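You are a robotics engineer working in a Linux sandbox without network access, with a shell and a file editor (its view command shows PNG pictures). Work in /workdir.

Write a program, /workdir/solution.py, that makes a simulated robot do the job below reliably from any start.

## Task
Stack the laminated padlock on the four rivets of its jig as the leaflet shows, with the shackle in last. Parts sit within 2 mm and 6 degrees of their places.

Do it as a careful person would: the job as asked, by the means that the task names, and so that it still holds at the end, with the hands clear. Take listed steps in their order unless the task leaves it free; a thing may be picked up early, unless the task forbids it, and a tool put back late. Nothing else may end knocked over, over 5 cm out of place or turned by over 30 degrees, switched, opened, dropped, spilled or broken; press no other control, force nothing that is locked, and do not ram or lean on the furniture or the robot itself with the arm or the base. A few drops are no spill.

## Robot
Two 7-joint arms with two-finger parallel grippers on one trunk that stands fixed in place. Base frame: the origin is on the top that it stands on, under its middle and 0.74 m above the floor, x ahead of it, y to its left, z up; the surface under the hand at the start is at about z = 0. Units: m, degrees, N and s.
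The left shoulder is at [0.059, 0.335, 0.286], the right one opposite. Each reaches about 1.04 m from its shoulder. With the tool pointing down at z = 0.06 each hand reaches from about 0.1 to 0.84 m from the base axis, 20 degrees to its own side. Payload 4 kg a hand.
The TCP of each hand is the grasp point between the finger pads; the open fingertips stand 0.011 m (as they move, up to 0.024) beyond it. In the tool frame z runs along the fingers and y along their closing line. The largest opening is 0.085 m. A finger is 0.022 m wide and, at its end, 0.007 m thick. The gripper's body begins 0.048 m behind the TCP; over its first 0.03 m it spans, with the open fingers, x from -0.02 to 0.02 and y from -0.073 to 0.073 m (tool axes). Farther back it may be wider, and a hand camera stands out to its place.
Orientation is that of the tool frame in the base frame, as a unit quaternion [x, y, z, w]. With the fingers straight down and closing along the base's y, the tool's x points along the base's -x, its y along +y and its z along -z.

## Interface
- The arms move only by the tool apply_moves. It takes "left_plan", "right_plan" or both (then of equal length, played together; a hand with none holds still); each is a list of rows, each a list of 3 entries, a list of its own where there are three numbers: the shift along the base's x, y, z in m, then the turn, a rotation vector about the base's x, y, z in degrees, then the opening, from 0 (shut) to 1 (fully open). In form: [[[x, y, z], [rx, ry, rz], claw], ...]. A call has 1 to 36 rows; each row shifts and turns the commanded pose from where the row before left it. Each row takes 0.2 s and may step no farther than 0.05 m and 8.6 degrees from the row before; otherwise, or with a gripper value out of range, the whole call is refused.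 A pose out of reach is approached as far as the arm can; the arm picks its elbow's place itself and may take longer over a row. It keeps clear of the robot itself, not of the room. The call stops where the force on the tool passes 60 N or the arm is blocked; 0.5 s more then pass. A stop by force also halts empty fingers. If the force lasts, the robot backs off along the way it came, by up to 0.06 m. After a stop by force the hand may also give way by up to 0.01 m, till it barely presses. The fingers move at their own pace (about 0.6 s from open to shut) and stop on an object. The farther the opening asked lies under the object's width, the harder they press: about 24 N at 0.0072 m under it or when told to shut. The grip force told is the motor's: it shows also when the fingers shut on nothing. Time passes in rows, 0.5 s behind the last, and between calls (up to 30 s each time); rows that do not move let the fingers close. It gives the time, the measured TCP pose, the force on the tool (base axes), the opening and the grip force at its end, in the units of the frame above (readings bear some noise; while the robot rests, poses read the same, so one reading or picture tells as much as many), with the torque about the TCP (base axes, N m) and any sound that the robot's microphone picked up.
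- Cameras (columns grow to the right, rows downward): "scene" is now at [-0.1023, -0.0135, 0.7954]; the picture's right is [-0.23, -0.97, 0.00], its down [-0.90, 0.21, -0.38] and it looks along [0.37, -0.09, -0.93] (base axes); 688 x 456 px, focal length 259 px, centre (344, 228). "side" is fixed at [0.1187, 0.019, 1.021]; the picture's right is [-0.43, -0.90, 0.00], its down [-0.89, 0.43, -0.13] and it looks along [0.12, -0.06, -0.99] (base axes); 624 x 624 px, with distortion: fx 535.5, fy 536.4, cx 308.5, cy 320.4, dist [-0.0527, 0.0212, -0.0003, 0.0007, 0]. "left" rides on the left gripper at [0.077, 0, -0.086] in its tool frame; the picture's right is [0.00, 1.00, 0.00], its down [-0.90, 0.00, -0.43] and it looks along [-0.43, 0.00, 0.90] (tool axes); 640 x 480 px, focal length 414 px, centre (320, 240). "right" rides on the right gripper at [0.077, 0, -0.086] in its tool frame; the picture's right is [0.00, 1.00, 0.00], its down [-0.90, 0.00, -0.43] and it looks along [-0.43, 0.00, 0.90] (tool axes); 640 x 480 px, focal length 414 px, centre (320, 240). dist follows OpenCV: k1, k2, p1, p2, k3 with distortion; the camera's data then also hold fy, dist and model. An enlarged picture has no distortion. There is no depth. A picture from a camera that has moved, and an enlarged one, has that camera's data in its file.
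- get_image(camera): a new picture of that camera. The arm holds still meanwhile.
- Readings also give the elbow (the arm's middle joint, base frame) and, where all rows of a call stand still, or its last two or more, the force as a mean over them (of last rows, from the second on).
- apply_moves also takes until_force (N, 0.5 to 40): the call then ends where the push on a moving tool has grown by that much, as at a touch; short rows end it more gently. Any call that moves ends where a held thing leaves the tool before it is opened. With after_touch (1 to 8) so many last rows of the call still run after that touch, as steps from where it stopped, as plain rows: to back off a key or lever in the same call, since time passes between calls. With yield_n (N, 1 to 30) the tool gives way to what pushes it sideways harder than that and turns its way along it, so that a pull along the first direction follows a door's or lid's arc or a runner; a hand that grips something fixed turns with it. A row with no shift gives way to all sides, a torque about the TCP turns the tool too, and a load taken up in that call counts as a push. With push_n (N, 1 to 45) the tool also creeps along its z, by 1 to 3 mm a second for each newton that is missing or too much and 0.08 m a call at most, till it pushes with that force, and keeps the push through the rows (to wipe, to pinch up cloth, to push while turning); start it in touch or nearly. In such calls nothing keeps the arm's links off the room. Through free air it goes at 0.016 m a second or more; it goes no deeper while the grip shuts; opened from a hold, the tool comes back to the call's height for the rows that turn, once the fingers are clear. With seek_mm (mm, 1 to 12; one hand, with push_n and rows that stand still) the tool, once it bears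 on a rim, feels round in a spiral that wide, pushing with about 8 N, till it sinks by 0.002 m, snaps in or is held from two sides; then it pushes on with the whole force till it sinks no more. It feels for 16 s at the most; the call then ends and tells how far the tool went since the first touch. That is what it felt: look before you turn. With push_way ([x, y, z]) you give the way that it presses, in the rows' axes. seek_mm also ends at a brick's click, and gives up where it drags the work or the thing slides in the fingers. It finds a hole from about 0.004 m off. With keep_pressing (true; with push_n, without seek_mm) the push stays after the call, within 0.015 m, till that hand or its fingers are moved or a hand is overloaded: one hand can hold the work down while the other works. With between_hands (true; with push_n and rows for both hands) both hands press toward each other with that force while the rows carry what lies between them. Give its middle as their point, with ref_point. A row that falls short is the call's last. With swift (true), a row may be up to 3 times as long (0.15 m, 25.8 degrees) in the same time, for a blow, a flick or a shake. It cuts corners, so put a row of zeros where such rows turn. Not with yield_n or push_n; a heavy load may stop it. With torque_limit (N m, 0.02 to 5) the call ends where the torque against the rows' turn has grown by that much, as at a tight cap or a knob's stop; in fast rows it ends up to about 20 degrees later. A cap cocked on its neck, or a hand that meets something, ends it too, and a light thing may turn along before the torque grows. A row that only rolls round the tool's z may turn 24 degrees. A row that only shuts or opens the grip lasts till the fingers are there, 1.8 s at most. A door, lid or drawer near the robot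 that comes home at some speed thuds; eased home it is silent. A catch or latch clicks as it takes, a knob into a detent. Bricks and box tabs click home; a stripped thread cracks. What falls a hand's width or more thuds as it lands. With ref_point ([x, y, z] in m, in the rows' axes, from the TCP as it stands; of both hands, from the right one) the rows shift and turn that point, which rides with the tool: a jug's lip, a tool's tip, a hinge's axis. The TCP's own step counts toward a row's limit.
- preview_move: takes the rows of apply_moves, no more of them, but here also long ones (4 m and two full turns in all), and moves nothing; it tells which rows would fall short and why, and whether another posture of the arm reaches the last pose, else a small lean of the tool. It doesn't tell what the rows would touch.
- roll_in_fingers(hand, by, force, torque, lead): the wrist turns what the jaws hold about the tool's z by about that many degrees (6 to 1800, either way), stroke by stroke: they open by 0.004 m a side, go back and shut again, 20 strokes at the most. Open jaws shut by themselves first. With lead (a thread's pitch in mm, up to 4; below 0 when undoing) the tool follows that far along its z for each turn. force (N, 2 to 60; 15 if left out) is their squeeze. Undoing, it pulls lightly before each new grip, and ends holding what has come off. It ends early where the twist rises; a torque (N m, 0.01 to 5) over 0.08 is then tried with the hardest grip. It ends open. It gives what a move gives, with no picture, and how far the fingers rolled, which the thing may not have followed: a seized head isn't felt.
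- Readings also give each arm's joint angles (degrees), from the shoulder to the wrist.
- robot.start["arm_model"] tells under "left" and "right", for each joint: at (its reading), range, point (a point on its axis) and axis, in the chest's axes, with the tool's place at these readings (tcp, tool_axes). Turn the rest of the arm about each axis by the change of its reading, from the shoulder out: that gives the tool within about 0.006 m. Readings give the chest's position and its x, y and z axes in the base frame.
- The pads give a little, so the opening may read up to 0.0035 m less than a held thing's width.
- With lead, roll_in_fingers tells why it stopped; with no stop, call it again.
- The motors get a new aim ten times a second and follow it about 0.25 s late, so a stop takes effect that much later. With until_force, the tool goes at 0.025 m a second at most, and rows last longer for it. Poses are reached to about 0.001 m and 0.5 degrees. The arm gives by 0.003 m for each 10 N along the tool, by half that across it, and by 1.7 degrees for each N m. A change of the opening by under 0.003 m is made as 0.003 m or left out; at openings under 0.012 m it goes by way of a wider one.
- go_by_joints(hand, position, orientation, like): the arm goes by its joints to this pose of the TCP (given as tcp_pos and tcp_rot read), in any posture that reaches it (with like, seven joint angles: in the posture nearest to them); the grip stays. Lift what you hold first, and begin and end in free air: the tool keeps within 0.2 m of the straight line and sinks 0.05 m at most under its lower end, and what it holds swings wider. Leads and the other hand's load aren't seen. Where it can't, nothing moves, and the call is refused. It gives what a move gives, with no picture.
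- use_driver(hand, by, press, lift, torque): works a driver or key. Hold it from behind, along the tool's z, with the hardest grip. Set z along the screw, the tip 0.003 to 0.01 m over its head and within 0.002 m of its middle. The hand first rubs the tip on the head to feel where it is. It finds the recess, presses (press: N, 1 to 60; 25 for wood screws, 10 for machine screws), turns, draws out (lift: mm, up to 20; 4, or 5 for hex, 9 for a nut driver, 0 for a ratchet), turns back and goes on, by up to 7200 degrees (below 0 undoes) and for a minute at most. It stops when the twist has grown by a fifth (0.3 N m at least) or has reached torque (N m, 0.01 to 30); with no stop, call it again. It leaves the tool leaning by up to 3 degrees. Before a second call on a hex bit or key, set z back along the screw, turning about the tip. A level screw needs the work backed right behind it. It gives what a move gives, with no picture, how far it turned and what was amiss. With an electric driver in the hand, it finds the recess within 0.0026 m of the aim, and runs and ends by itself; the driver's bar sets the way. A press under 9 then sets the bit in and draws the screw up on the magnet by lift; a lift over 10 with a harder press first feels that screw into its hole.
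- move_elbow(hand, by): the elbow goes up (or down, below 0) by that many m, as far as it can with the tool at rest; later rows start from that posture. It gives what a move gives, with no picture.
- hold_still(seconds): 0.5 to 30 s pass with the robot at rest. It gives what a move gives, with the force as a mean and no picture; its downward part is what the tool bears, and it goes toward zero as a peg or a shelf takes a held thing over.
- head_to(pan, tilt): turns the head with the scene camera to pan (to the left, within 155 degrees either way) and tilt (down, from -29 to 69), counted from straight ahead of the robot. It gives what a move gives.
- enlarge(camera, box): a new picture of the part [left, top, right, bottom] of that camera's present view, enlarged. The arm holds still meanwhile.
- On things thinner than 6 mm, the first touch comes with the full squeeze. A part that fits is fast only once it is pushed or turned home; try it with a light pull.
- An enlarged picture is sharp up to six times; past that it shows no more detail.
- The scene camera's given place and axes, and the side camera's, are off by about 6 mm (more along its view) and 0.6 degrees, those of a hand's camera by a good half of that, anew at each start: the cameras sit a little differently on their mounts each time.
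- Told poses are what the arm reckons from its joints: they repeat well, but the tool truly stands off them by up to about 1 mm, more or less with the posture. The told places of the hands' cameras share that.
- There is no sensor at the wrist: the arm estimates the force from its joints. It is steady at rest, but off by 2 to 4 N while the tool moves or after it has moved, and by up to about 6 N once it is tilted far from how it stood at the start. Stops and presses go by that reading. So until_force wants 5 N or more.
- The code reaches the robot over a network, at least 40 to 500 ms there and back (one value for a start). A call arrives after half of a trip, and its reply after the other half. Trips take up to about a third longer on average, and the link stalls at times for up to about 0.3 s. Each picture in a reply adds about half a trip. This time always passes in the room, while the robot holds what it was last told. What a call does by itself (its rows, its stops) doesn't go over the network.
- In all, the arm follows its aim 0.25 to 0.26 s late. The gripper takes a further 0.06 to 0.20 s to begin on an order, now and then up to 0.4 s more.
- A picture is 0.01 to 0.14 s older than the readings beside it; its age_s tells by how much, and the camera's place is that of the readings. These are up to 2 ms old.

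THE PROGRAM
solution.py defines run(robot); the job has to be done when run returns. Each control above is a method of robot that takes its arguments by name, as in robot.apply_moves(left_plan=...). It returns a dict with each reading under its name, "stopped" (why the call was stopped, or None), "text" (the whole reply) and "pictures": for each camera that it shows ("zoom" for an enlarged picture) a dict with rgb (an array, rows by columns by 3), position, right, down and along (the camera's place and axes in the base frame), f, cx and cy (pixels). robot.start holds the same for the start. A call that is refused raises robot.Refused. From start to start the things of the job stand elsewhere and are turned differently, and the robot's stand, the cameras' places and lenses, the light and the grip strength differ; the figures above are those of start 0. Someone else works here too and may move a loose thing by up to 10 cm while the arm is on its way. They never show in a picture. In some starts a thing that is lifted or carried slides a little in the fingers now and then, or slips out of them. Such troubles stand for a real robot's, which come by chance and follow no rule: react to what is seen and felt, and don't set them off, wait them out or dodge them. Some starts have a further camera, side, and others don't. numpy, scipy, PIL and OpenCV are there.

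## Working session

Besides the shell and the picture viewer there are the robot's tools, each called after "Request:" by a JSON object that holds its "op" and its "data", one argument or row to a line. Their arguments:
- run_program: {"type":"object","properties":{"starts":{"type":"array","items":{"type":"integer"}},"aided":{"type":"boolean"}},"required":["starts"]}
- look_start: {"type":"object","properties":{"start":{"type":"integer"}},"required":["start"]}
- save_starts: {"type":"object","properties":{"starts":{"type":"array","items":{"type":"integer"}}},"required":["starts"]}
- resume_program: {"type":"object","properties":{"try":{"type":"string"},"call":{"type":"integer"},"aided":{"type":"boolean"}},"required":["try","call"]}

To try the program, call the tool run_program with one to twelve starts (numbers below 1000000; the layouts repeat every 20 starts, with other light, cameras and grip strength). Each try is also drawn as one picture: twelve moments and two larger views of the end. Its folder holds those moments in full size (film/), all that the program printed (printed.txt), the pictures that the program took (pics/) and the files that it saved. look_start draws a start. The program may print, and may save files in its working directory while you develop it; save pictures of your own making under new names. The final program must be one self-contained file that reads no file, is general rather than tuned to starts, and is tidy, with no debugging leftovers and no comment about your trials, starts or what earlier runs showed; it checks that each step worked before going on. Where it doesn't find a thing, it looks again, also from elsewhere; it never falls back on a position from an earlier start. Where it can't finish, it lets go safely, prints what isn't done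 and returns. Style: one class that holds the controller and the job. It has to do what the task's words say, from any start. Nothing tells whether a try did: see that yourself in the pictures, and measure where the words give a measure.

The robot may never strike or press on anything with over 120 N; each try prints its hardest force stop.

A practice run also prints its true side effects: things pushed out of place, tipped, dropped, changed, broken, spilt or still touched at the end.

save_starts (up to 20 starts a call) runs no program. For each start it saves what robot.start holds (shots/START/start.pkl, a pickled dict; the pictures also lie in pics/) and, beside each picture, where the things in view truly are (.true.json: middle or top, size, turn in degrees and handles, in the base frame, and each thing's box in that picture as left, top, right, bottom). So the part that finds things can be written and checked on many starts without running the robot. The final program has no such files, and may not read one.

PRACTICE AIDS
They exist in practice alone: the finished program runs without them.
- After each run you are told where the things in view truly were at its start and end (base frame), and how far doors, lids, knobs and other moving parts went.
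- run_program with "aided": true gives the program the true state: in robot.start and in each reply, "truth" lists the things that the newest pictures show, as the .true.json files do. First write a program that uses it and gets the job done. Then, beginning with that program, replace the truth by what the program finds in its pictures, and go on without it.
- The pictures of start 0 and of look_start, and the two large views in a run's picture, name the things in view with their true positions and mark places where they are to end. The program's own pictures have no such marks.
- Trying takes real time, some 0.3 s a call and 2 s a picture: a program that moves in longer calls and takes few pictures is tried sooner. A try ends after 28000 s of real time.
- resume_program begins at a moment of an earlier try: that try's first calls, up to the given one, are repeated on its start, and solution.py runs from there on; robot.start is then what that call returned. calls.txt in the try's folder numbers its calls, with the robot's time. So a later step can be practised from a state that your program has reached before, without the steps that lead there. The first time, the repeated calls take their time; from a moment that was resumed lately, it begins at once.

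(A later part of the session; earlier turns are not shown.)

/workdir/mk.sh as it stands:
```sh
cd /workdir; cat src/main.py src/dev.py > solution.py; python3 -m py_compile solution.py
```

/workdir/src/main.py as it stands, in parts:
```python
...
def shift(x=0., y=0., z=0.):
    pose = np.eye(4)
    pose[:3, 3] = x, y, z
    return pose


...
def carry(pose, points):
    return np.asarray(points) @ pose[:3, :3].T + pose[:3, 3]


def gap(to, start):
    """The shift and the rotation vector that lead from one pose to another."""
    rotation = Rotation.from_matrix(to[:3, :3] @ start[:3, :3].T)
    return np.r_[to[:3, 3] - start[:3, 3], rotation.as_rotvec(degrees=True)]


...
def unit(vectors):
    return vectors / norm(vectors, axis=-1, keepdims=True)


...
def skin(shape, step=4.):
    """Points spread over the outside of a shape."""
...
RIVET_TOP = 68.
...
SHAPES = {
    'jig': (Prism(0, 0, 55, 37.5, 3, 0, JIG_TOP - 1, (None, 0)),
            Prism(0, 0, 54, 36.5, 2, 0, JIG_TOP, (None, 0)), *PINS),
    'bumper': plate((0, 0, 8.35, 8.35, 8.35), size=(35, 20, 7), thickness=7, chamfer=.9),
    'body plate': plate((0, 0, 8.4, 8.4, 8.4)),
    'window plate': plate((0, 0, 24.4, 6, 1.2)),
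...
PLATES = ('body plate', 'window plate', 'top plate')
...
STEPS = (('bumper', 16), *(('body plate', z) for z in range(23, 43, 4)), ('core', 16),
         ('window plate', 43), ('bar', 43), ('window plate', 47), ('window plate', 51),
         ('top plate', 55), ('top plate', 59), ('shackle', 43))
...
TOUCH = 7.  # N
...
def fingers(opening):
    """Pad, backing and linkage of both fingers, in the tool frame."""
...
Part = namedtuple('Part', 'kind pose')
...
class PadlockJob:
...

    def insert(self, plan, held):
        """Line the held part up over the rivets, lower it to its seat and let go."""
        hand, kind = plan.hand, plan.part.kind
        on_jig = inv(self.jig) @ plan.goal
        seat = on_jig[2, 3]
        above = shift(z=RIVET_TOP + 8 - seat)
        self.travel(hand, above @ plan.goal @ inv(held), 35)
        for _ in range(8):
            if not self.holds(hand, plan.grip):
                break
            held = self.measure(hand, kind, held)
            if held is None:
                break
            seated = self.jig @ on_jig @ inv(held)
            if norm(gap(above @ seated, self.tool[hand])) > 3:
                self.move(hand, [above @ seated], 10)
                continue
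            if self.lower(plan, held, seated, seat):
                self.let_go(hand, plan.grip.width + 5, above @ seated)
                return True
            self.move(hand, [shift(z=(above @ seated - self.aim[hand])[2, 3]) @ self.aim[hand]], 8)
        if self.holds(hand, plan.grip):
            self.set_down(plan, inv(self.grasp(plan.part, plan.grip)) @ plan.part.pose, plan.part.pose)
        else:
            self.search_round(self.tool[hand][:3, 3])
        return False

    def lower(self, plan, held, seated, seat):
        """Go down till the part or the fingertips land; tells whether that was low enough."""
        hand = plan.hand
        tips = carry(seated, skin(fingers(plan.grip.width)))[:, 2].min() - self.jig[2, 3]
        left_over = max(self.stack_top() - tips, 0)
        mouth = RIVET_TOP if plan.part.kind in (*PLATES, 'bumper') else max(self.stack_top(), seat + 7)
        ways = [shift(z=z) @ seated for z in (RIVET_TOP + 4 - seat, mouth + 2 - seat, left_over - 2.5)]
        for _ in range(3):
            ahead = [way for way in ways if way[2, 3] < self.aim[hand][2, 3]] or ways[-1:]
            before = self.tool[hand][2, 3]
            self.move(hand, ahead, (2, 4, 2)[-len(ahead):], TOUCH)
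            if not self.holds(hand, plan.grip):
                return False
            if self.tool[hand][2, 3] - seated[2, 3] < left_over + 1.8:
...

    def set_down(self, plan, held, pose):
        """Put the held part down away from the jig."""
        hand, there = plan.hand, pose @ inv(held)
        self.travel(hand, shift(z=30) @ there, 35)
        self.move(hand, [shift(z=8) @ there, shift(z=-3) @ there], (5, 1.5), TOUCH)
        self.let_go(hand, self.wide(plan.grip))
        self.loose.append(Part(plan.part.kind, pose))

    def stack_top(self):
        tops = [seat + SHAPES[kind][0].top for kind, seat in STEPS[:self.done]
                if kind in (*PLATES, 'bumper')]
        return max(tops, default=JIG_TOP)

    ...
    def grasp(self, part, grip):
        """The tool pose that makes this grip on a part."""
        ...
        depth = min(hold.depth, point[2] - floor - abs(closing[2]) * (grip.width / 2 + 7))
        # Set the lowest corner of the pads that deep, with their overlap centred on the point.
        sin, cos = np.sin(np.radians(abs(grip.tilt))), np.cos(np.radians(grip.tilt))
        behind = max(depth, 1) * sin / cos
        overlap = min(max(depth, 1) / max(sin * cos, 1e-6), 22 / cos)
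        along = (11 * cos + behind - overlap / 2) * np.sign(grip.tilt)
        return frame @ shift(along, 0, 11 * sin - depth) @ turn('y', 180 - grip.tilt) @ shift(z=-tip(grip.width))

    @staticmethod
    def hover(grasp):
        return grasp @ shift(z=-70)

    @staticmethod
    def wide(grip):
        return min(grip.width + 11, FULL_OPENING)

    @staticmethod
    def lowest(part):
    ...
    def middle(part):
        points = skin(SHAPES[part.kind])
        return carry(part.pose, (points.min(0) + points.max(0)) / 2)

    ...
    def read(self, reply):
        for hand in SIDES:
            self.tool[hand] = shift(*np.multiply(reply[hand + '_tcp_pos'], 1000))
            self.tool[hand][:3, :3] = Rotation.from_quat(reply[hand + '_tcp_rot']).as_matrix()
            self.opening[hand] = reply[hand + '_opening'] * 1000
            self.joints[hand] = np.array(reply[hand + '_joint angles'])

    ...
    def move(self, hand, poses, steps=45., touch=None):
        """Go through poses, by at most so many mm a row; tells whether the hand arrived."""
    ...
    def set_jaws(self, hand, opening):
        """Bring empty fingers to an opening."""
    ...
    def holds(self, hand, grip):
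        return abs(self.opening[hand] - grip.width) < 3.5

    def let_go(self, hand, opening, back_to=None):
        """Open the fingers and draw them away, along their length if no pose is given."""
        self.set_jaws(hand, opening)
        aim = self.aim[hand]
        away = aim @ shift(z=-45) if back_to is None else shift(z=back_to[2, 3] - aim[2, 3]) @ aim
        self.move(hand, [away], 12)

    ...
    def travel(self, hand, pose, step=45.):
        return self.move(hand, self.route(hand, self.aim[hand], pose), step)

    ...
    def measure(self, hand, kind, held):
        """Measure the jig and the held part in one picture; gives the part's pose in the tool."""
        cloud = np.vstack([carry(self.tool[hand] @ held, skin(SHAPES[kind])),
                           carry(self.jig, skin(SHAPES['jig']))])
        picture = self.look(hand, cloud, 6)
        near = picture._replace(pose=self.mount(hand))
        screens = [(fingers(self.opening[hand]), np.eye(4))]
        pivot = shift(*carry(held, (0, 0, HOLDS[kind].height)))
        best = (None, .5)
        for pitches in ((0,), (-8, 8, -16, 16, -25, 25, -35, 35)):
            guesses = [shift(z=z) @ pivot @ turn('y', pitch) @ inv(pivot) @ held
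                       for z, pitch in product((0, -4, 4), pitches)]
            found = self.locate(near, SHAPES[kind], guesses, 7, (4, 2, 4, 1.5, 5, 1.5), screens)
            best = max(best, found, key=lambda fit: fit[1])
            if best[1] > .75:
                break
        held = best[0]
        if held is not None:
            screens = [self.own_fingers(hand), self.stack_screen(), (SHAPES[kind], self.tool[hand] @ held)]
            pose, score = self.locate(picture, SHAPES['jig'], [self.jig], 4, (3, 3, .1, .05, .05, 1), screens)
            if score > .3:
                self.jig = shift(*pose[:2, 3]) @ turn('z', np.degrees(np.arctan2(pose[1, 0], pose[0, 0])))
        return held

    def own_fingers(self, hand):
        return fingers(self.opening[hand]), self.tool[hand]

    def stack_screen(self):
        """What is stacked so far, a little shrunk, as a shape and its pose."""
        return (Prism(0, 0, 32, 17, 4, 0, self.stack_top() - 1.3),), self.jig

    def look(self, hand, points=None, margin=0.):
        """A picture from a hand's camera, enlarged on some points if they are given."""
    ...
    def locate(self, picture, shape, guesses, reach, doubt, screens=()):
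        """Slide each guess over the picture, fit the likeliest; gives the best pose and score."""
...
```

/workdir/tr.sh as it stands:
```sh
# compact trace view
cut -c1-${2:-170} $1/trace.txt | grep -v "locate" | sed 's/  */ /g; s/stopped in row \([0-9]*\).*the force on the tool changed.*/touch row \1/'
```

View /tmp/o.png

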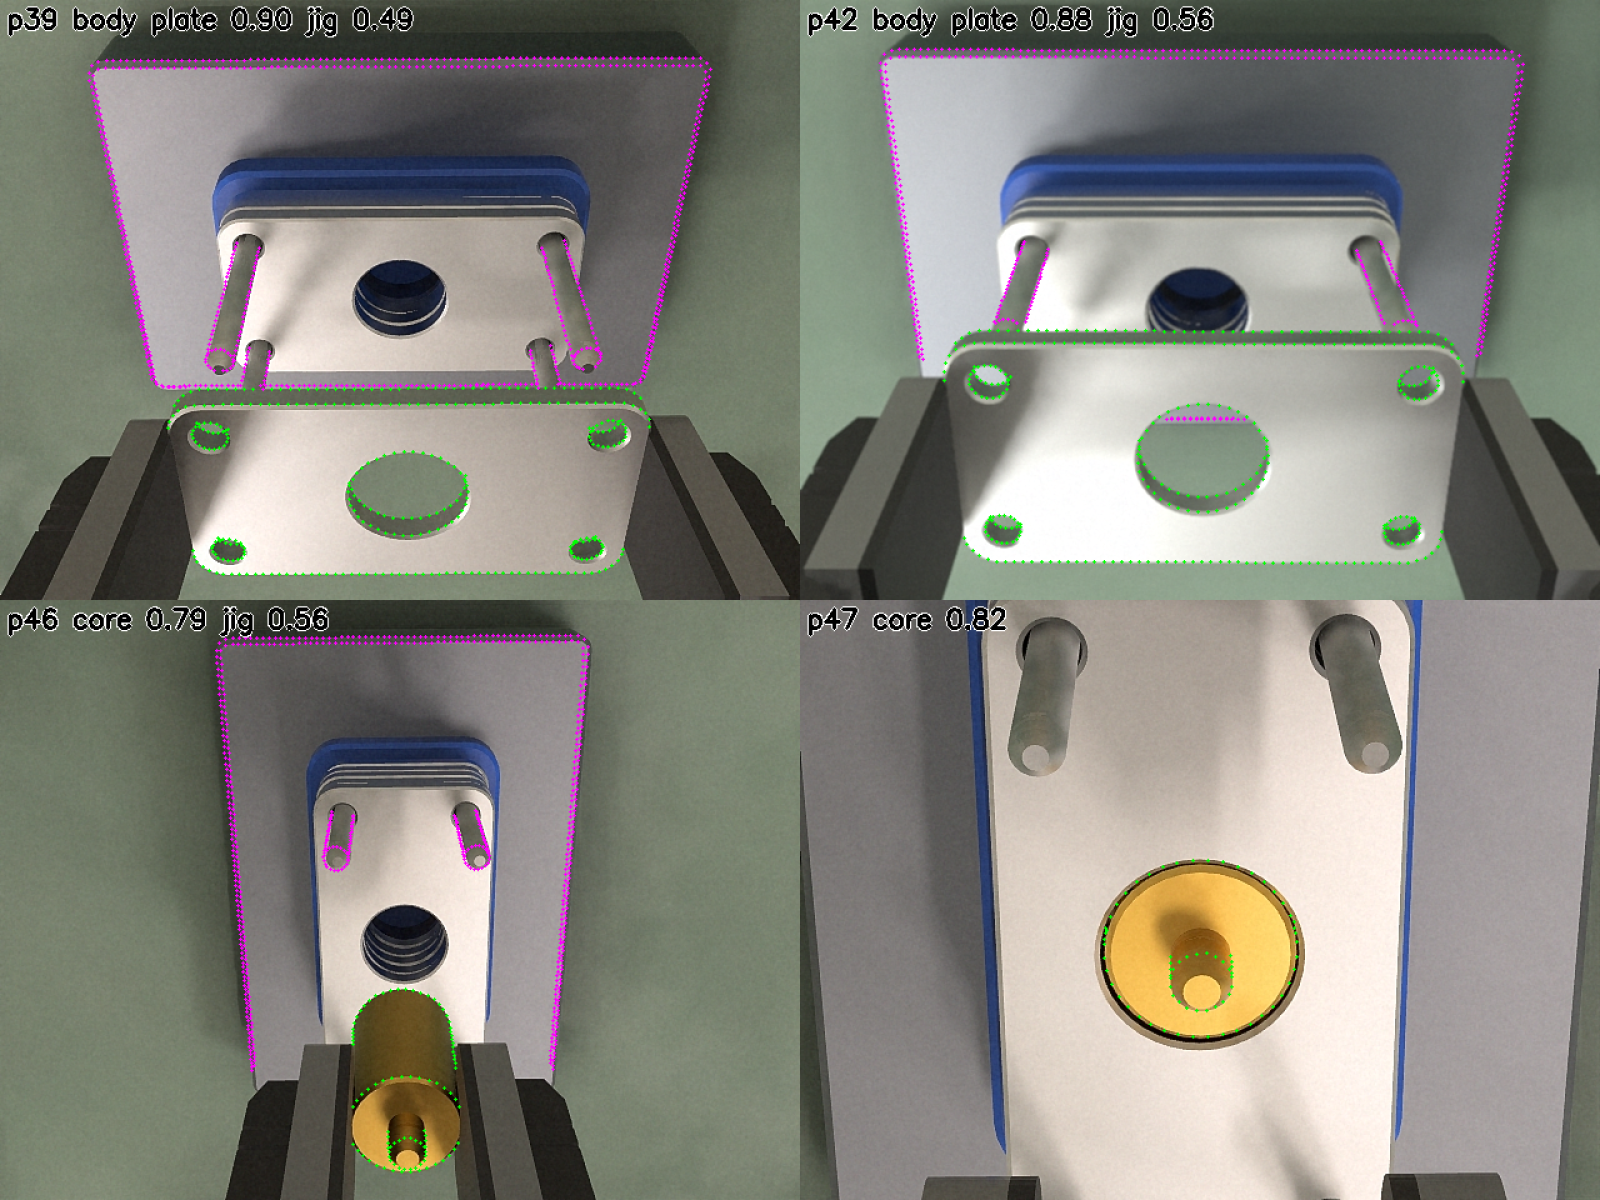

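```bash
cd /workdir && python3 - <<'E'
s=open('src/main.py').read()
def rep(a,b,n=1):
    global s
    assert s.count(a)==n,(s.count(a),a)
    s=s.replace(a,b)
def cut(a,b,new):
    global s
    i=s.index(a); j=s.index(b,i)
    s=s[:i]+new+s[j:]
cut("    def insert(self","    def set_down(",'''    def insert(self, plan, held):
        """Line the held part up over the rivets and lower it; tells whether it was let go on its seat."""
        hand, on_jig = plan.hand, inv(self.jig) @ plan.goal
        rise = shift(z=RIVET_TOP + 8 - on_jig[2, 3])
        self.travel(hand, rise @ plan.goal @ inv(held), 35)
        for aside in ((0, 0), (0, 0), (-1, 0), (1, 0), (0, 1), (0, -1), (-2, 0), (2, 0)):
            held = self.line_up(plan, held, rise @ on_jig)
            if held is None:
                break
            seated = self.jig @ on_jig @ inv(held)
            landed = self.lower(plan, shift(*seated[:2, :2] @ aside) @ seated, on_jig[2, 3])
            if landed:
                self.set_jaws(hand, plan.grip.width + 5)
            self.move(hand, [shift(z=(rise @ seated - self.aim[hand])[2, 3]) @ self.aim[hand]], 10)
            if landed:
                return True
        if self.holds(hand, plan.grip):
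            self.set_down(plan, inv(self.grasp(plan.part, plan.grip)) @ plan.part.pose, plan.part.pose)
        return False

    def line_up(self, plan, held, on_jig):
        """Bring the held part to a pose on the jig by sight; gives its pose in the tool, or None."""
        hand = plan.hand
        for _ in range(4):
            held = self.measure(hand, plan.part.kind, held) if self.holds(hand, plan.grip) else None
            if held is None:
                return None
            there = self.jig @ on_jig @ inv(held)
            if norm(gap(there, self.tool[hand])) < 3:
                break
            self.move(hand, [there], 10)
        return held

    def lower(self, plan, seated, seat):
        """Go down till the part or the fingertips land; tells whether that was low enough."""
        hand = plan.hand
        tips = carry(seated, skin(fingers(plan.grip.width)))[:, 2].min() - self.jig[2, 3]
        left_over = max(self.stack_top() - tips, 0)
        mouth = RIVET_TOP if plan.part.kind in (*PLATES, 'bumper') else max(self.stack_top(), seat + 7)
        ways = [(RIVET_TOP + 4 - seat, 2), (mouth + 2 - seat, 4), (left_over - 2.5, 2)]
        for force in (TOUCH, 2 * TOUCH, 2 * TOUCH):
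            before = self.tool[hand][2, 3] - seated[2, 3]
            heights, steps = zip(*[way for way in ways if way[0] < before] or ways[-1:])
            self.move(hand, [shift(z=height) @ seated for height in heights], steps, force)
            height = self.tool[hand][2, 3] - seated[2, 3]
            if not self.holds(hand, plan.grip):
                break
            if height < left_over + 1.8:
                return True
            if force > TOUCH and before - height < 1.5:
                break
        return False

    def confirm(self, plan):
        """Look whether the part that was let go sits on its seat."""
        hand, kind = plan.hand, plan.part.kind
        goal = self.jig @ shift(z=STEPS[self.done][1])
        picture = self.look(hand, carry(goal, skin(SHAPES[kind])), 14)
        guesses = [shift(z=z) @ goal for z in (0, 2, -2, 4, -4, 7)]
        pose, score = self.locate(picture, SHAPES[kind], guesses, 1, (1, 1, 4, 3, 3, 3),
                                  [self.own_fingers(hand), self.stack_screen()])
        # A picture tells less about the distance along its line of sight than across it.
        sight = unit(self.middle(Part(kind, goal)) - picture.pose[:3, 3])
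        error = gap(pose, goal)
        along, across = abs(error[:3] @ sight), norm(np.cross(error[:3], sight))
        return score > .35 and along < (3 if kind in PLATES else 5) and across < 1.5 and norm(error[3:]) < 5

''')
rep("""            pose, score = self.locate(picture, SHAPES['jig'], [self.jig], 4, (3, 3, .1, .05, .05, 1), screens)
            if score > .3:
                self.jig = shift(*pose[:2, 3]) @ turn""","""            guesses = [shift(z=z - self.jig[2, 3]) @ self.jig for z in (0, -1.5, 1.5)]
            pose, score = self.locate(picture, SHAPES['jig'], guesses, 5, (3, 3, 1, .05, .05, 1), screens)
            if score > .3:
                self.jig = shift(*pose[:3, 3]) @ turn""")
cut("    def let_go(","    @staticmethod\n    def posture",'''    def let_go(self, hand, opening):
        """Open the fingers and draw them away along their length."""
        self.set_jaws(hand, opening)
        self.move(hand, [self.aim[hand] @ shift(z=-45)], 12)

''')
open('src/main.py','w').write(s)
E
sh mk.sh
```

```text
(no output)
```

Request:
{"op": "run_program", "data": {
  "starts": [0,1,2,3],
  "aided": true
}}

```text
start 0: the program ran to its end; ended at 530 s after 281 calls; force stops 0; side effects: none; picture: runs/017_start0/film.png
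truly, at the start (base frame, m): blue bumper middle [0.244, -0.286, 0.021], turned -80.0 degrees; silver body plate middle [0.223, 0.083, 0.019], turned -95.0 degrees; silver body plate middle [0.375, 0.165, 0.019], turned -95.0 degrees; silver body plate middle [0.239, 0.271, 0.019], turned -95.0 degrees; silver body plate middle [0.295, 0.077, 0.019], turned -95.0 degrees; silver body plate middle [0.303, 0.171, 0.019], turned -95.0 degrees; black window plate middle [0.367, 0.071, 0.019], turned -95.0 degrees; black window plate middle [0.311, 0.265, 0.019], turned -95.0 degrees; black window plate middle [0.315, -0.274, 0.019], turned -80.0 degrees; gold top plate middle [0.231, 0.177, 0.019], turned -95.0 degrees; gold top plate middle [0.383, 0.258, 0.019], turned -95.0 degrees; brass lock core middle [0.229, -0.159, 0.017], turned 17.0 degrees; red locking bar middle [0.351, -0.331, 0.015], turned 85.0 degrees; loose shackle middle [0.392, -0.297, 0.045], turned -80.0 degrees; laminated padlock leaflet middle [0.569, -0.091, 0.133], turned -90.0 degrees; plate board middle [0.303, 0.171, 0.009], turned -95.0 degrees
truly, at the end (base frame, m): blue bumper middle [0.335, -0.08, 0.02], turned -90.0 degrees; silver body plate middle [0.335, -0.079, 0.029], turned -90.0 degrees; silver body plate middle [0.335, -0.079, 0.025], turned -90.0 degrees; silver body plate middle [0.335, -0.079, 0.041], turned -90.0 degrees; silver body plate middle [0.335, -0.079, 0.037], turned -90.0 degrees; silver body plate middle [0.335, -0.08, 0.033], turned -90.0 degrees; black window plate middle [0.334, -0.08, 0.053], turned -90.0 degrees; black window plate middle [0.334, -0.08, 0.049], turned -90.0 degrees; black window plate middle [0.335, -0.08, 0.045], turned -90.0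 degrees; gold top plate middle [0.231, 0.177, 0.019], turned -95.0 degrees; gold top plate middle [0.383, 0.258, 0.019], turned -95.0 degrees; brass lock core middle [0.335, -0.079, 0.033], turned 12.0 degrees; red locking bar middle [0.335, -0.079, 0.049], turned 90.0 degrees; loose shackle middle [0.392, -0.297, 0.045], turned -80.0 degrees; padlock parts board middle [0.321, -0.309, 0.012], turned -80.0 degrees; plate board middle [0.303, 0.171, 0.009], turned -95.0 degrees
retry body plate 39; retry window plate 51; Stopped: no window plate was found. Not stacked: window plate, top plate, top plate, shackle

start 1: the program ran to its end; ended at 416 s after 221 calls; force stops 2, the hardest at 68 N; side effects: none; picture: runs/017_start1/film.png
truly, at the start (base frame, m): blue bumper middle [0.173, -0.219, 0.021], turned -83.0 degrees; silver body plate middle [0.172, 0.13, 0.019], turned -93.0 degrees; silver body plate middle [0.32, 0.218, 0.019], turned -93.0 degrees; silver body plate middle [0.18, 0.318, 0.019], turned -93.0 degrees; silver body plate middle [0.244, 0.127, 0.019], turned -93.0 degrees; silver body plate middle [0.248, 0.221, 0.019], turned -93.0 degrees; black window plate middle [0.316, 0.124, 0.019], turned -93.0 degrees; black window plate middle [0.252, 0.315, 0.019], turned -93.0 degrees; black window plate middle [0.245, -0.21, 0.019], turned -83.0 degrees; gold top plate middle [0.176, 0.224, 0.019], turned -93.0 degrees; gold top plate middle [0.324, 0.312, 0.019], turned -93.0 degrees; brass lock core middle [0.368, -0.304, 0.026], turned 44.0 degrees; red locking bar middle [0.289, -0.284, 0.015], turned 132.0 degrees; loose shackle middle [0.321, -0.237, 0.045], turned -83.0 degrees; laminated padlock leaflet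 middle [0.524, 0.009, 0.133], turned -90.0 degrees; plate board middle [0.248, 0.221, 0.009], turned -93.0 degrees
truly, at the end (base frame, m): blue bumper middle [0.287, -0.03, 0.02], turned -90.0 degrees; silver body plate middle [0.287, -0.03, 0.037], turned -90.0 degrees; silver body plate middle [0.287, -0.03, 0.025], turned -90.0 degrees; silver body plate middle [0.287, -0.03, 0.041], turned -90.0 degrees; silver body plate middle [0.287, -0.03, 0.029], turned -90.0 degrees; silver body plate middle [0.287, -0.03, 0.033], turned -90.0 degrees; black window plate middle [0.286, -0.03, 0.045], turned -90.0 degrees; black window plate middle [0.252, 0.315, 0.019], turned -93.0 degrees; black window plate middle [0.286, -0.03, 0.049], turned -90.0 degrees; gold top plate middle [0.176, 0.224, 0.019], turned -93.0 degrees; gold top plate middle [0.324, 0.312, 0.019], turned -93.0 degrees; brass lock core middle [0.287, -0.03, 0.033], turned 79.0 degrees; red locking bar middle [0.286, -0.03, 0.049], turned 90.0 degrees; loose shackle middle [0.321, -0.237, 0.045], turned -83.0 degrees; padlock parts board middle [0.249, -0.246, 0.012], turned -83.0 degrees; plate board middle [0.248, 0.221, 0.009], turned -93.0 degrees
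Stopped: no window plate was found. Not stacked: window plate, top plate, top plate, shackle

start 2: the program ran to its end; ended at 476 s after 254 calls; force stops 0; side effects: none; picture: runs/017_start2/film.png
truly, at the start (base frame, m): blue bumper middle [0.172, -0.218, 0.021], turned -78.0 degrees; silver body plate middle [0.192, 0.108, 0.019], turned -91.0 degrees; silver body plate middle [0.337, 0.2, 0.019], turned -91.0 degrees; silver body plate middle [0.195, 0.296, 0.019], turned -91.0 degrees; silver body plate middle [0.264, 0.107, 0.019], turned -91.0 degrees; silver body plate middle [0.265, 0.201, 0.019], turned -91.0 degrees; black window plate middle [0.336, 0.106, 0.019], turned -91.0 degrees; black window plate middle [0.267, 0.295, 0.019], turned -91.0 degrees; black window plate middle [0.243, -0.203, 0.019], turned -78.0 degrees; gold top plate middle [0.193, 0.202, 0.019], turned -91.0 degrees; gold top plate middle [0.339, 0.294, 0.019], turned -91.0 degrees; brass lock core middle [0.182, -0.024, 0.017], turned -130.0 degrees; red locking bar middle [0.276, -0.262, 0.015], turned 112.0 degrees; loose shackle middle [0.321, -0.223, 0.045], turned -78.0 degrees; laminated padlock leaflet middle [0.511, -0.086, 0.133], turned -90.0 degrees; padlock parts board middle [0.25, -0.238, 0.012], turned -78.0 degrees
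truly, at the end (base frame, m): blue bumper middle [0.286, -0.03, 0.02], turned -90.0 degrees; silver body plate middle [0.286, -0.03, 0.033], turned -90.0 degrees; silver body plate middle [0.286, -0.03, 0.025], turned -90.0 degrees; silver body plate middle [0.285, -0.03, 0.041], turned -90.0 degrees; silver body plate middle [0.286, -0.03, 0.029], turned -90.0 degrees; silver body plate middle [0.285, -0.03, 0.037], turned -90.0 degrees; black window plate middle [0.285, -0.03, 0.045], turned -90.0 degrees; black window plate middle [0.285, -0.03, 0.053], turned -90.0 degrees; black window plate middle [0.285, -0.03, 0.049], turned -90.0 degrees; gold top plate middle [0.286, -0.03, 0.061], turned -90.0 degrees; gold top plate middle [0.286, -0.03, 0.057], turned -90.0 degrees; brass lock core middle [0.285, -0.03, 0.033], turned -45.0 degrees; red locking bar middle [0.285, -0.03, 0.049], turned 90.0 degrees; loose shackle middle [0.286, -0.03, 0.079], turned -90.0 degrees; padlock parts board middle [0.25, -0.239, 0.012], turned -78.0 degrees; plate board middle [0.265, 0.196, 0.009], turned -91.0 degrees
retry top plate 59; The padlock is stacked.

start 3: the program ran to its end; ended at 446 s after 232 calls; force stops 1, the hardest at 61 N; side effects: none; picture: runs/017_start3/film.png
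truly, at the start (base frame, m): blue bumper middle [0.182, -0.236, 0.021], turned -77.0 degrees; silver body plate middle [0.167, 0.155, 0.019], turned -99.0 degrees; silver body plate middle [0.324, 0.226, 0.019], turned -99.0 degrees; silver body plate middle [0.197, 0.341, 0.019], turned -99.0 degrees; silver body plate middle [0.239, 0.144, 0.019], turned -99.0 degrees; silver body plate middle [0.253, 0.237, 0.019], turned -99.0 degrees; black window plate middle [0.31, 0.133, 0.019], turned -99.0 degrees; black window plate middle [0.268, 0.33, 0.019], turned -99.0 degrees; black window plate middle [0.252, -0.22, 0.019], turned -78.0 degrees; gold top plate middle [0.182, 0.248, 0.019], turned -99.0 degrees; gold top plate middle [0.339, 0.319, 0.019], turned -99.0 degrees; brass lock core middle [0.153, -0.081, 0.017], turned -12.0 degrees; red locking bar middle [0.258, -0.299, 0.015], turned -68.0 degrees; loose shackle middle [0.33, -0.239, 0.045], turned -77.0 degrees; laminated padlock leaflet middle [0.53, -0.062, 0.133], turned -89.0 degrees; rivet jig middle [0.285, -0.03, 0.034], turned -90.0 degrees
truly, at the end (base frame, m): blue bumper middle [0.286, -0.03, 0.02], turned -90.0 degrees; silver body plate middle [0.286, -0.029, 0.041], turned -90.0 degrees; silver body plate middle [0.286, -0.029, 0.025], turned -90.0 degrees; silver body plate middle [0.287, -0.029, 0.037], turned -90.0 degrees; silver body plate middle [0.286, -0.029, 0.029], turned -90.0 degrees; silver body plate middle [0.286, -0.029, 0.033], turned -90.0 degrees; black window plate middle [0.287, -0.024, 0.062], turned -90.0 degrees; black window plate middle [0.268, 0.33, 0.019], turned -99.0 degrees; black window plate middle [0.286, -0.03, 0.045], turned -90.0 degrees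; gold top plate middle [0.182, 0.248, 0.019], turned -99.0 degrees; gold top plate middle [0.339, 0.319, 0.019], turned -99.0 degrees; brass lock core middle [0.286, -0.03, 0.033], turned -34.0 degrees; red locking bar middle [0.258, -0.299, 0.015], turned -68.0 degrees; loose shackle middle [0.33, -0.239, 0.045], turned -77.0 degrees; padlock parts board middle [0.26, -0.255, 0.012], turned -77.0 degrees; plate board middle [0.253, 0.237, 0.009], turned -99.0 degrees
retry body plate 35; retry window plate 43; retry window plate 43; Stopped: no window plate was found. Not stacked: window plate, bar, window plate, window plate, top plate, top plate, shackle
```

```bash
cd /workdir && sh tr.sh runs/017_start0 200 | sed -n '/ADD body plate 35/,/ADD body plate 39 True/p' ; echo ......; sh tr.sh runs/017_start0 | sed -n '/ADD window plate 47/,/ADD window plate 51/p';  grep -B1 "confirm" runs/017_start0/trace.txt | grep locate | cut -c1-150
```

```text
ADD body plate 35 True t=192.7 cpu=18
 plan body plate [239. 271.1 17. ] right (180, 64, 0) cost 3.7 final True yaw -185>-180 ok True
 recognise p47 body plate 0.90 [239.3 271.4 16.9 85.2 -0. -0. ]
 move right t=212.6 ok [-0.7 -0.4 -1. 0.2 -0. 0. ] F [-2.4, 0.0, 2.7] w 75.2 
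 pick [ 0. 0. 15.5 -90. 0. 180. ] w 64.0 jig [335.5 -79.4 -1.8 89.9 0. 0. ]
 move right t=216.5 SHORT [-71.8 307.1 61.3 0.3 0.1 -4.3] F [-1.3, 0.4, -0.2] w 54.3 stopped in row 5 (right hand): the held thing left the tool; the commanded pose is now the measured one [
 insert False
ADD body plate 39 False t=216.5 cpu=18
 scan right [ 365.5 -357. 340.9] missing {'body plate': 1} leaflet [473.3 -91.1 0. 0.5 -63. 0. ] mount [[0.32, -1.84, -4.98, 0.0, 0.01, -0.14], [0.12, -1.62, -5.02, 0.1, 0.11, -0.07]]
 recognise p50 body plate 0.73 [239.9 272.2 17. 84.3 -0. -0. ]
 scan left [365.6 358.4 338.7] missing {} leaflet [473.3 -91.1 0. 0.5 -63. 0. ] mount [[-0.45, -2.29, -1.79, 0.01, 0.07, 0.49], [-0.46, -2.32, -1.79, -0.01, 0.08, 0.47]]
 plan body plate [239.9 272.2 17. ] right (0, 64, 0) cost 3.9 final True yaw -6>-0 ok True
 recognise p51 body plate 0.88 [241. 272.6 16.9 84.3 -0. -0. ]
 move right t=248.4 ok [-0.2 0.2 -0.2 0.1 -0.1 0.1] F [-3.1, -1.6, 3.3] w 75.2 
 pick [ -0. 0. 15.5 90. 0. 180. ] w 64.0 jig [335.5 -79.4 -1.8 89.9 0. 0. ]
 measure [ -0.3 0.1 15.3 90. 0.2 179.3] w 64.0 jig [336.9 -78.8 -0.6 90. 0. 0. ]
 move right t=260.2 SHORT [ 0.1 -0.6 1.9 0.3 -0.2 0.1] F [-2.5, -1.1, 2.3] w 64.0 touch row 19
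 lower True
 insert True
 confirm True
ADD body plate 39 True t=262.7 cpu=20
......
ADD window plate 47 True t=393.9 cpu=27
 plan window plate [366.2 71.3 17. ] right (0, 64, 0) cost 0.1 final True yaw -5>-0 ok True
 recognise p72 window plate 0.87 [367.5 71.5 17. 85.1 -0. -0. ]
 move right t=402.2 ok [ 0. -0.3 -0.2 -0.1 0. 0.2] F [0.1, -0.7, 3.5] w 74.8 
 pick [ -0. -0. 15.5 90. 0. 180. ] w 64.0 jig [335.5 -79.4 -1.1 90. 0. 0. ]
 measure [ 0.1 0.1 15.4 90. 1.2 179.5] w 64.0 jig [334.1 -78.4 -0.6 90. 0. 0. ]
 move right t=411.0 ok [ 1.3 -0.6 1.2 0.1 -0.3 -0.1] F [2.0, -1.6, 4.1] w 64.0 
 lower True
 insert True
 confirm False
ADD window plate 51 False t=413.8 cpu=28
      locate p27 bumper 0.70 [334.7 -79.6  15.8  90.1  -0.   -0. ] d0 [ 0.   0.2  1.6  0.  -0.   0. ]
      locate p36 body plate 0.69 [335.4 -79.3  21.8  90.2   0.3   0.5] d0 [ 0.8  0.2  0.9 -0.3  0.5  0.2]
      locate p39 body plate 0.73 [335.8 -79.4  26.3  89.6  -0.1  -0.1] d0 [ 0.1  0.4  0.4  0.1 -0.1 -0.4]
      locate p42 body plate 0.75 [335.1 -79.6  30.   89.9   0.1   0.2] d0 [-0.2 -0.4  1.2 -0.1  0.2 -0. ]
      locate p46 body plate 0.76 [335.4 -79.6  34.2  89.9   0.    0.5] d0 [-0.1 -0.3  1.1 -0.   0.5  0. ]
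      locate p53 body plate 0.75 [337.6 -78.7  38.   89.9  -0.1  -0.9] d0 [ 0.7  0.1 -0.3  0.1 -0.9 -0.1]
      locate p56 core 0.74 [336.3 -79.9  20.4  89.9  -1.5  -0.6] d0 [ 1.  -0.6  4.   1.5 -0.6  0. ]
      locate p59 window plate 0.81 [336.  -79.7  42.7  89.9  -0.1  -0.1] d0 [ 0.2 -0.4 -0.2  0.1 -0.1 -0. ]
      locate p64 bar 0.47 [336.4 -78.6  44.8  90.4   0.3   0.1] d0 [ 0.2  0.7  0.6 -0.3  0.1  0.4]
      locate p71 window plate 0.65 [335.6 -78.8  47.1  90.2  -0.   -0.3] d0 [ 0.1  0.6  1.2  0.  -0.3  0.2]
      locate p74 window plate 0.75 [335.2 -79.   51.2  90.1  -0.2  -0.1] d0 [ 1.2 -0.6  0.8  0.2 -0.1  0.1]
```

```bash
cd /workdir && sh tr.sh runs/017_start1 260 | grep -E "recognise|scan|SHORT|ADD" | grep -v touch | head -90
```

```text
 recognise p2 jig 0.13 [285.2 211.6 -0. -2.7 0. -0. ]
 recognise p3 jig 0.21 [215.9 315.4 -0. -2.7 -0. -0. ]
 recognise p4 body plate 0.80 [180.3 317. 16.9 87.3 0. -0. ]
 recognise p5 body plate 0.76 [319.5 216.5 17. 87.4 -0. 0. ]
 recognise p6 body plate 0.72 [247.6 219.8 17. 87.3 -0. -0. ]
 recognise p7 top plate 0.83 [175.7 223.2 17. 87.2 -0. -0. ]
 recognise p8 top plate 0.66 [323.3 309.7 9. 87.4 0. 0. ]
 recognise p9 top plate 0.68 [250. 313.1 9. 87.2 0. -0. ]
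 recognise p10 window plate 0.84 [315. 122.4 17. 87.3 0. 0. ]
 recognise p11 body plate 0.22 [246.9 248.7 9. 87.4 -0. -0. ]
 recognise p12 body plate 0.21 [318.3 191.7 17. 87.2 0. 0. ]
 recognise p13 shackle 0.25 [267.2 163.9 19.1 83.1 -10.7 10.9]
 recognise p14 shackle 0.22 [251.6 167.3 19.8 137.4 -13.9 -0.5]
 recognise p15 shackle 0.18 [273.3 163.6 18. 29.1 9.2 4.9]
 scan left [367. 357.4 339.1] missing {'bumper': 1, 'body plate': 2, 'core': 1, 'window plate': 2, 'bar': 1, 'shackle': 1, 'jig': 1} leaflet [427. 102.6 0. -0.5 -63. -0. ] mount [[-2.65, 3.98, 5.9, 0.0, -0.07, -0.47]]
 recognise p17 jig 0.58 [284.1 -30.9 -0. 89.8 0. -0. ]
 recognise p18 body plate 0.69 [241.1 126.8 9. 87.3 -0. -0. ]
 recognise p19 body plate 0.60 [167.9 130.2 9. 87.3 -0. -0. ]
 recognise p20 shackle 0.18 [ 266.1 -183.6 -0. 106.2 0. -0. ]
 recognise p21 shackle 0.56 [ 319.1 -237.6 9. 96.9 -0. 0. ]
 scan left [378. 106.1 338.5] missing {'bumper': 1, 'core': 1, 'window plate': 2, 'bar': 1} leaflet [427. 4.2 0. 0. -63. 0. ] mount [[-2.65, 3.98, 5.9, 0.0, -0.07, -0.47], [-2.53, 3.69, 5.96, -0.08, -0.15, -0.59]]
 recognise p23 bumper 0.93 [ 174.4 -220.2 17. 97. 0. -0. ]
 recognise p24 window plate 0.62 [ 245.3 -211.5 17. 96.9 -0. -0. ]
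 recognise p25 core 0.84 [ 369.1 -304.9 9. -0. -0. -0. ]
 recognise p26 bar 0.90 [ 290.1 -284.5 9. 131.5 0. 0. ]
 scan right [ 366.5 -358. 339.8] missing {'window plate': 1} leaflet [427. 4.2 0. 0. -63. 0. ] mount [[4.41, 3.26, -3.78, -0.16, 0.17, 0.02]]
 scan right [ 377.3 -105.9 340. ] missing {'window plate': 1} leaflet [426.3 5.7 0. 0.5 -63. 0. ] mount [[4.41, 3.26, -3.78, -0.16, 0.17, 0.02], [4.26, 2.99, -3.79, -0.17, 0.26, -0.1]]
 recognise p28 bumper 0.81 [ 172.9 -218.7 16.8 96.9 0. -0. ]
 move left t=67.2 SHORT [-0.8 -0.1 3.5 -0. 0.3 -0. ] F [-1.3, 1.2, 4.7] w 70.0 
ADD bumper 16 True t=70.5 cpu=12
 recognise p32 body plate 0.88 [319.7 217.3 16.9 87.3 0. -0. ]
ADD body plate 23 True t=94.8 cpu=13
 recognise p35 body plate 0.79 [244.1 126.8 16.9 87.3 -0. -0. ]
ADD body plate 27 True t=118.0 cpu=14
 recognise p38 body plate 0.91 [247. 219.2 15. 87.4 -0.1 0.2]
ADD body plate 31 True t=153.6 cpu=16
 recognise p41 body plate 0.86 [171.4 130.4 16.9 87.5 -0. -0. ]
ADD body plate 35 True t=176.6 cpu=17
 recognise p44 body plate 0.92 [179.8 318.2 17. 87.6 -0. 0. ]
ADD body plate 39 True t=200.4 cpu=18
 recognise p47 core 0.89 [ 368.1 -304.6 9. 5. -0. -0. ]
ADD core 16 True t=224.5 cpu=19
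 recognise p50 window plate 0.90 [316.1 123.9 17.1 87.5 0. -0. ]
ADD window plate 43 True t=252.8 cpu=21
 recognise p54 bar 0.96 [ 287.5 -283.7 9. 131.4 0. 0. ]
ADD bar 43 True t=286.3 cpu=22
 recognise p57 window plate 0.84 [ 243.2 -211.1 16.9 96.8 -0. 0. ]
ADD window plate 47 True t=307.7 cpu=23
 scan left [365.1 358.2 338.5] missing {'window plate': 1} leaflet [426.5 5.7 0. 0.5 -63. 0. ] mount [[-2.65, 3.98, 5.9, 0.0, -0.07, -0.47], [-2.53, 3.69, 5.96, -0.08, -0.15, -0.59]]
 scan right [ 366.1 -357.3 339.5] missing {'window plate': 1} leaflet [426.7 5.7 0. 0.5 -63. 0. ] mount [[4.41, 3.26, -3.78, -0.16, 0.17, 0.02], [4.26, 2.99, -3.79, -0.17, 0.26, -0.1]]
 scan right [ 377.4 -105.9 339.2] missing {'window plate': 1} leaflet [426.8 5.7 0. 0.5 -63. 0. ] mount [[4.41, 3.26, -3.78, -0.16, 0.17, 0.02], [4.26, 2.99, -3.79, -0.17, 0.26, -0.1]]
 scan left [377.4 105.6 339.1] missing {'window plate': 1} leaflet [426.4 5.7 0. 0.5 -63. 0. ] mount [[-2.65, 3.98, 5.9, 0.0, -0.07, -0.47], [-2.53, 3.69, 5.96, -0.08, -0.15, -0.59]]
 scan left [298.1 215.9 268.7] missing {'window plate': 1} leaflet [426.4 5.7 0. 0.5 -63. 0. ] mount [[-2.65, 3.98, 5.9, 0.0, -0.07, -0.47], [-2.53, 3.69, 5.96, -0.08, -0.15, -0.59]]
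 scan right [ 298. -216.6 269.5] missing {'window plate': 1} leaflet [426.4 5.7 0. 0.5 -63. 0. ] mount [[4.41, 3.26, -3.78, -0.16, 0.17, 0.02], [4.26, 2.99, -3.79, -0.17, 0.26, -0.1]]
 scan right [ 443.1 -223.3 268.5] missing {'window plate': 1} leaflet [426.2 5.7 0. 0.5 -63. 0. ] mount [[4.41, 3.26, -3.78, -0.16, 0.17, 0.02], [4.26, 2.99, -3.79, -0.17, 0.26, -0.1]]
 scan left [443.1 223. 268.7] missing {'window plate': 1} leaflet [426.3 5.7 0. 0.5 -63. 0. ] mount [[-2.65, 3.98, 5.9, 0.0, -0.07, -0.47], [-2.53, 3.69, 5.96, -0.08, -0.15, -0.59]]
 move left t=356.1 SHORT [ 162.1 -107.5 35. 2.8 2.4 -132. ] F [-1.6, 3.1, 1.5] w 85.1 stopped in row 22 (left hand): the force on the tool passed its limit at 67 N (the readings are from after the [ 38.6 18. 40.7 95.7 -10.2 43.9 1.2]
 scan left [603.8 287.7 302.1] missing {'window plate': 1} leaflet [426.3 5.7 0. 0.5 -63. 0. ] mount [[-2.65, 3.98, 5.9, 0.0, -0.07, -0.47], [-2.53, 3.69, 5.96, -0.08, -0.15, -0.59]]
 move left t=360.6 SHORT [-2.2 -0.6 -2.9 2.3 1.7 0.3] F [-0.5, 1.2, -0.4] w 84.7 [-17. 17.3 41. 124.7 -12.8 41.7 135.8]
 scan right [ 443.1 -395.6 270.3] missing {'window plate': 1} leaflet [426.3 5.7 0. 0.5 -63. 0. ] mount [[4.41, 3.26, -3.78, -0.16, 0.17, 0.02], [4.26, 2.99, -3.79, -0.17, 0.26, -0.1]]
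 move right t=374.1 SHORT [ 275.8 -171.8 32.8 1.6 -1.4 -156.7] F [0.7, 0.9, -0.2] w 84.7 stopped in row 23 (right hand): the force on the tool passed its limit at 68 N (the readings are from after th [ 1.2 20.4 -23.5 90.5 20.6 46.1 -24.2]
 scan right [ 606.3 -181.2 303. ] missing {'window plate': 1} leaflet [426.3 5.7 0. 0.5 -63. 0. ] mount [[4.41, 3.26, -3.78, -0.16, 0.17, 0.02], [4.26, 2.99, -3.79, -0.17, 0.26, -0.1]]
 scan left [331.5 8. 269.6] missing {'window plate': 1} leaflet [426.3 5.7 0. 0.5 -63. 0. ] mount [[-2.65, 3.98, 5.9, 0.0, -0.07, -0.47], [-2.53, 3.69, 5.96, -0.08, -0.15, -0.59]]
 scan left [323.6 426.9 269.5] missing {'window plate': 1} leaflet [426.3 5.7 0. 0.5 -63. 0. ] mount [[-2.65, 3.98, 5.9, 0.0, -0.07, -0.47], [-2.53, 3.69, 5.96, -0.08, -0.15, -0.59]]
 scan right [ 321.4 -428.1 270.3] missing {'window plate': 1} leaflet [426.3 5.7 0. 0.5 -63. 0. ] mount [[4.41, 3.26, -3.78, -0.16, 0.17, 0.02], [4.26, 2.99, -3.79, -0.17, 0.26, -0.1]]
```

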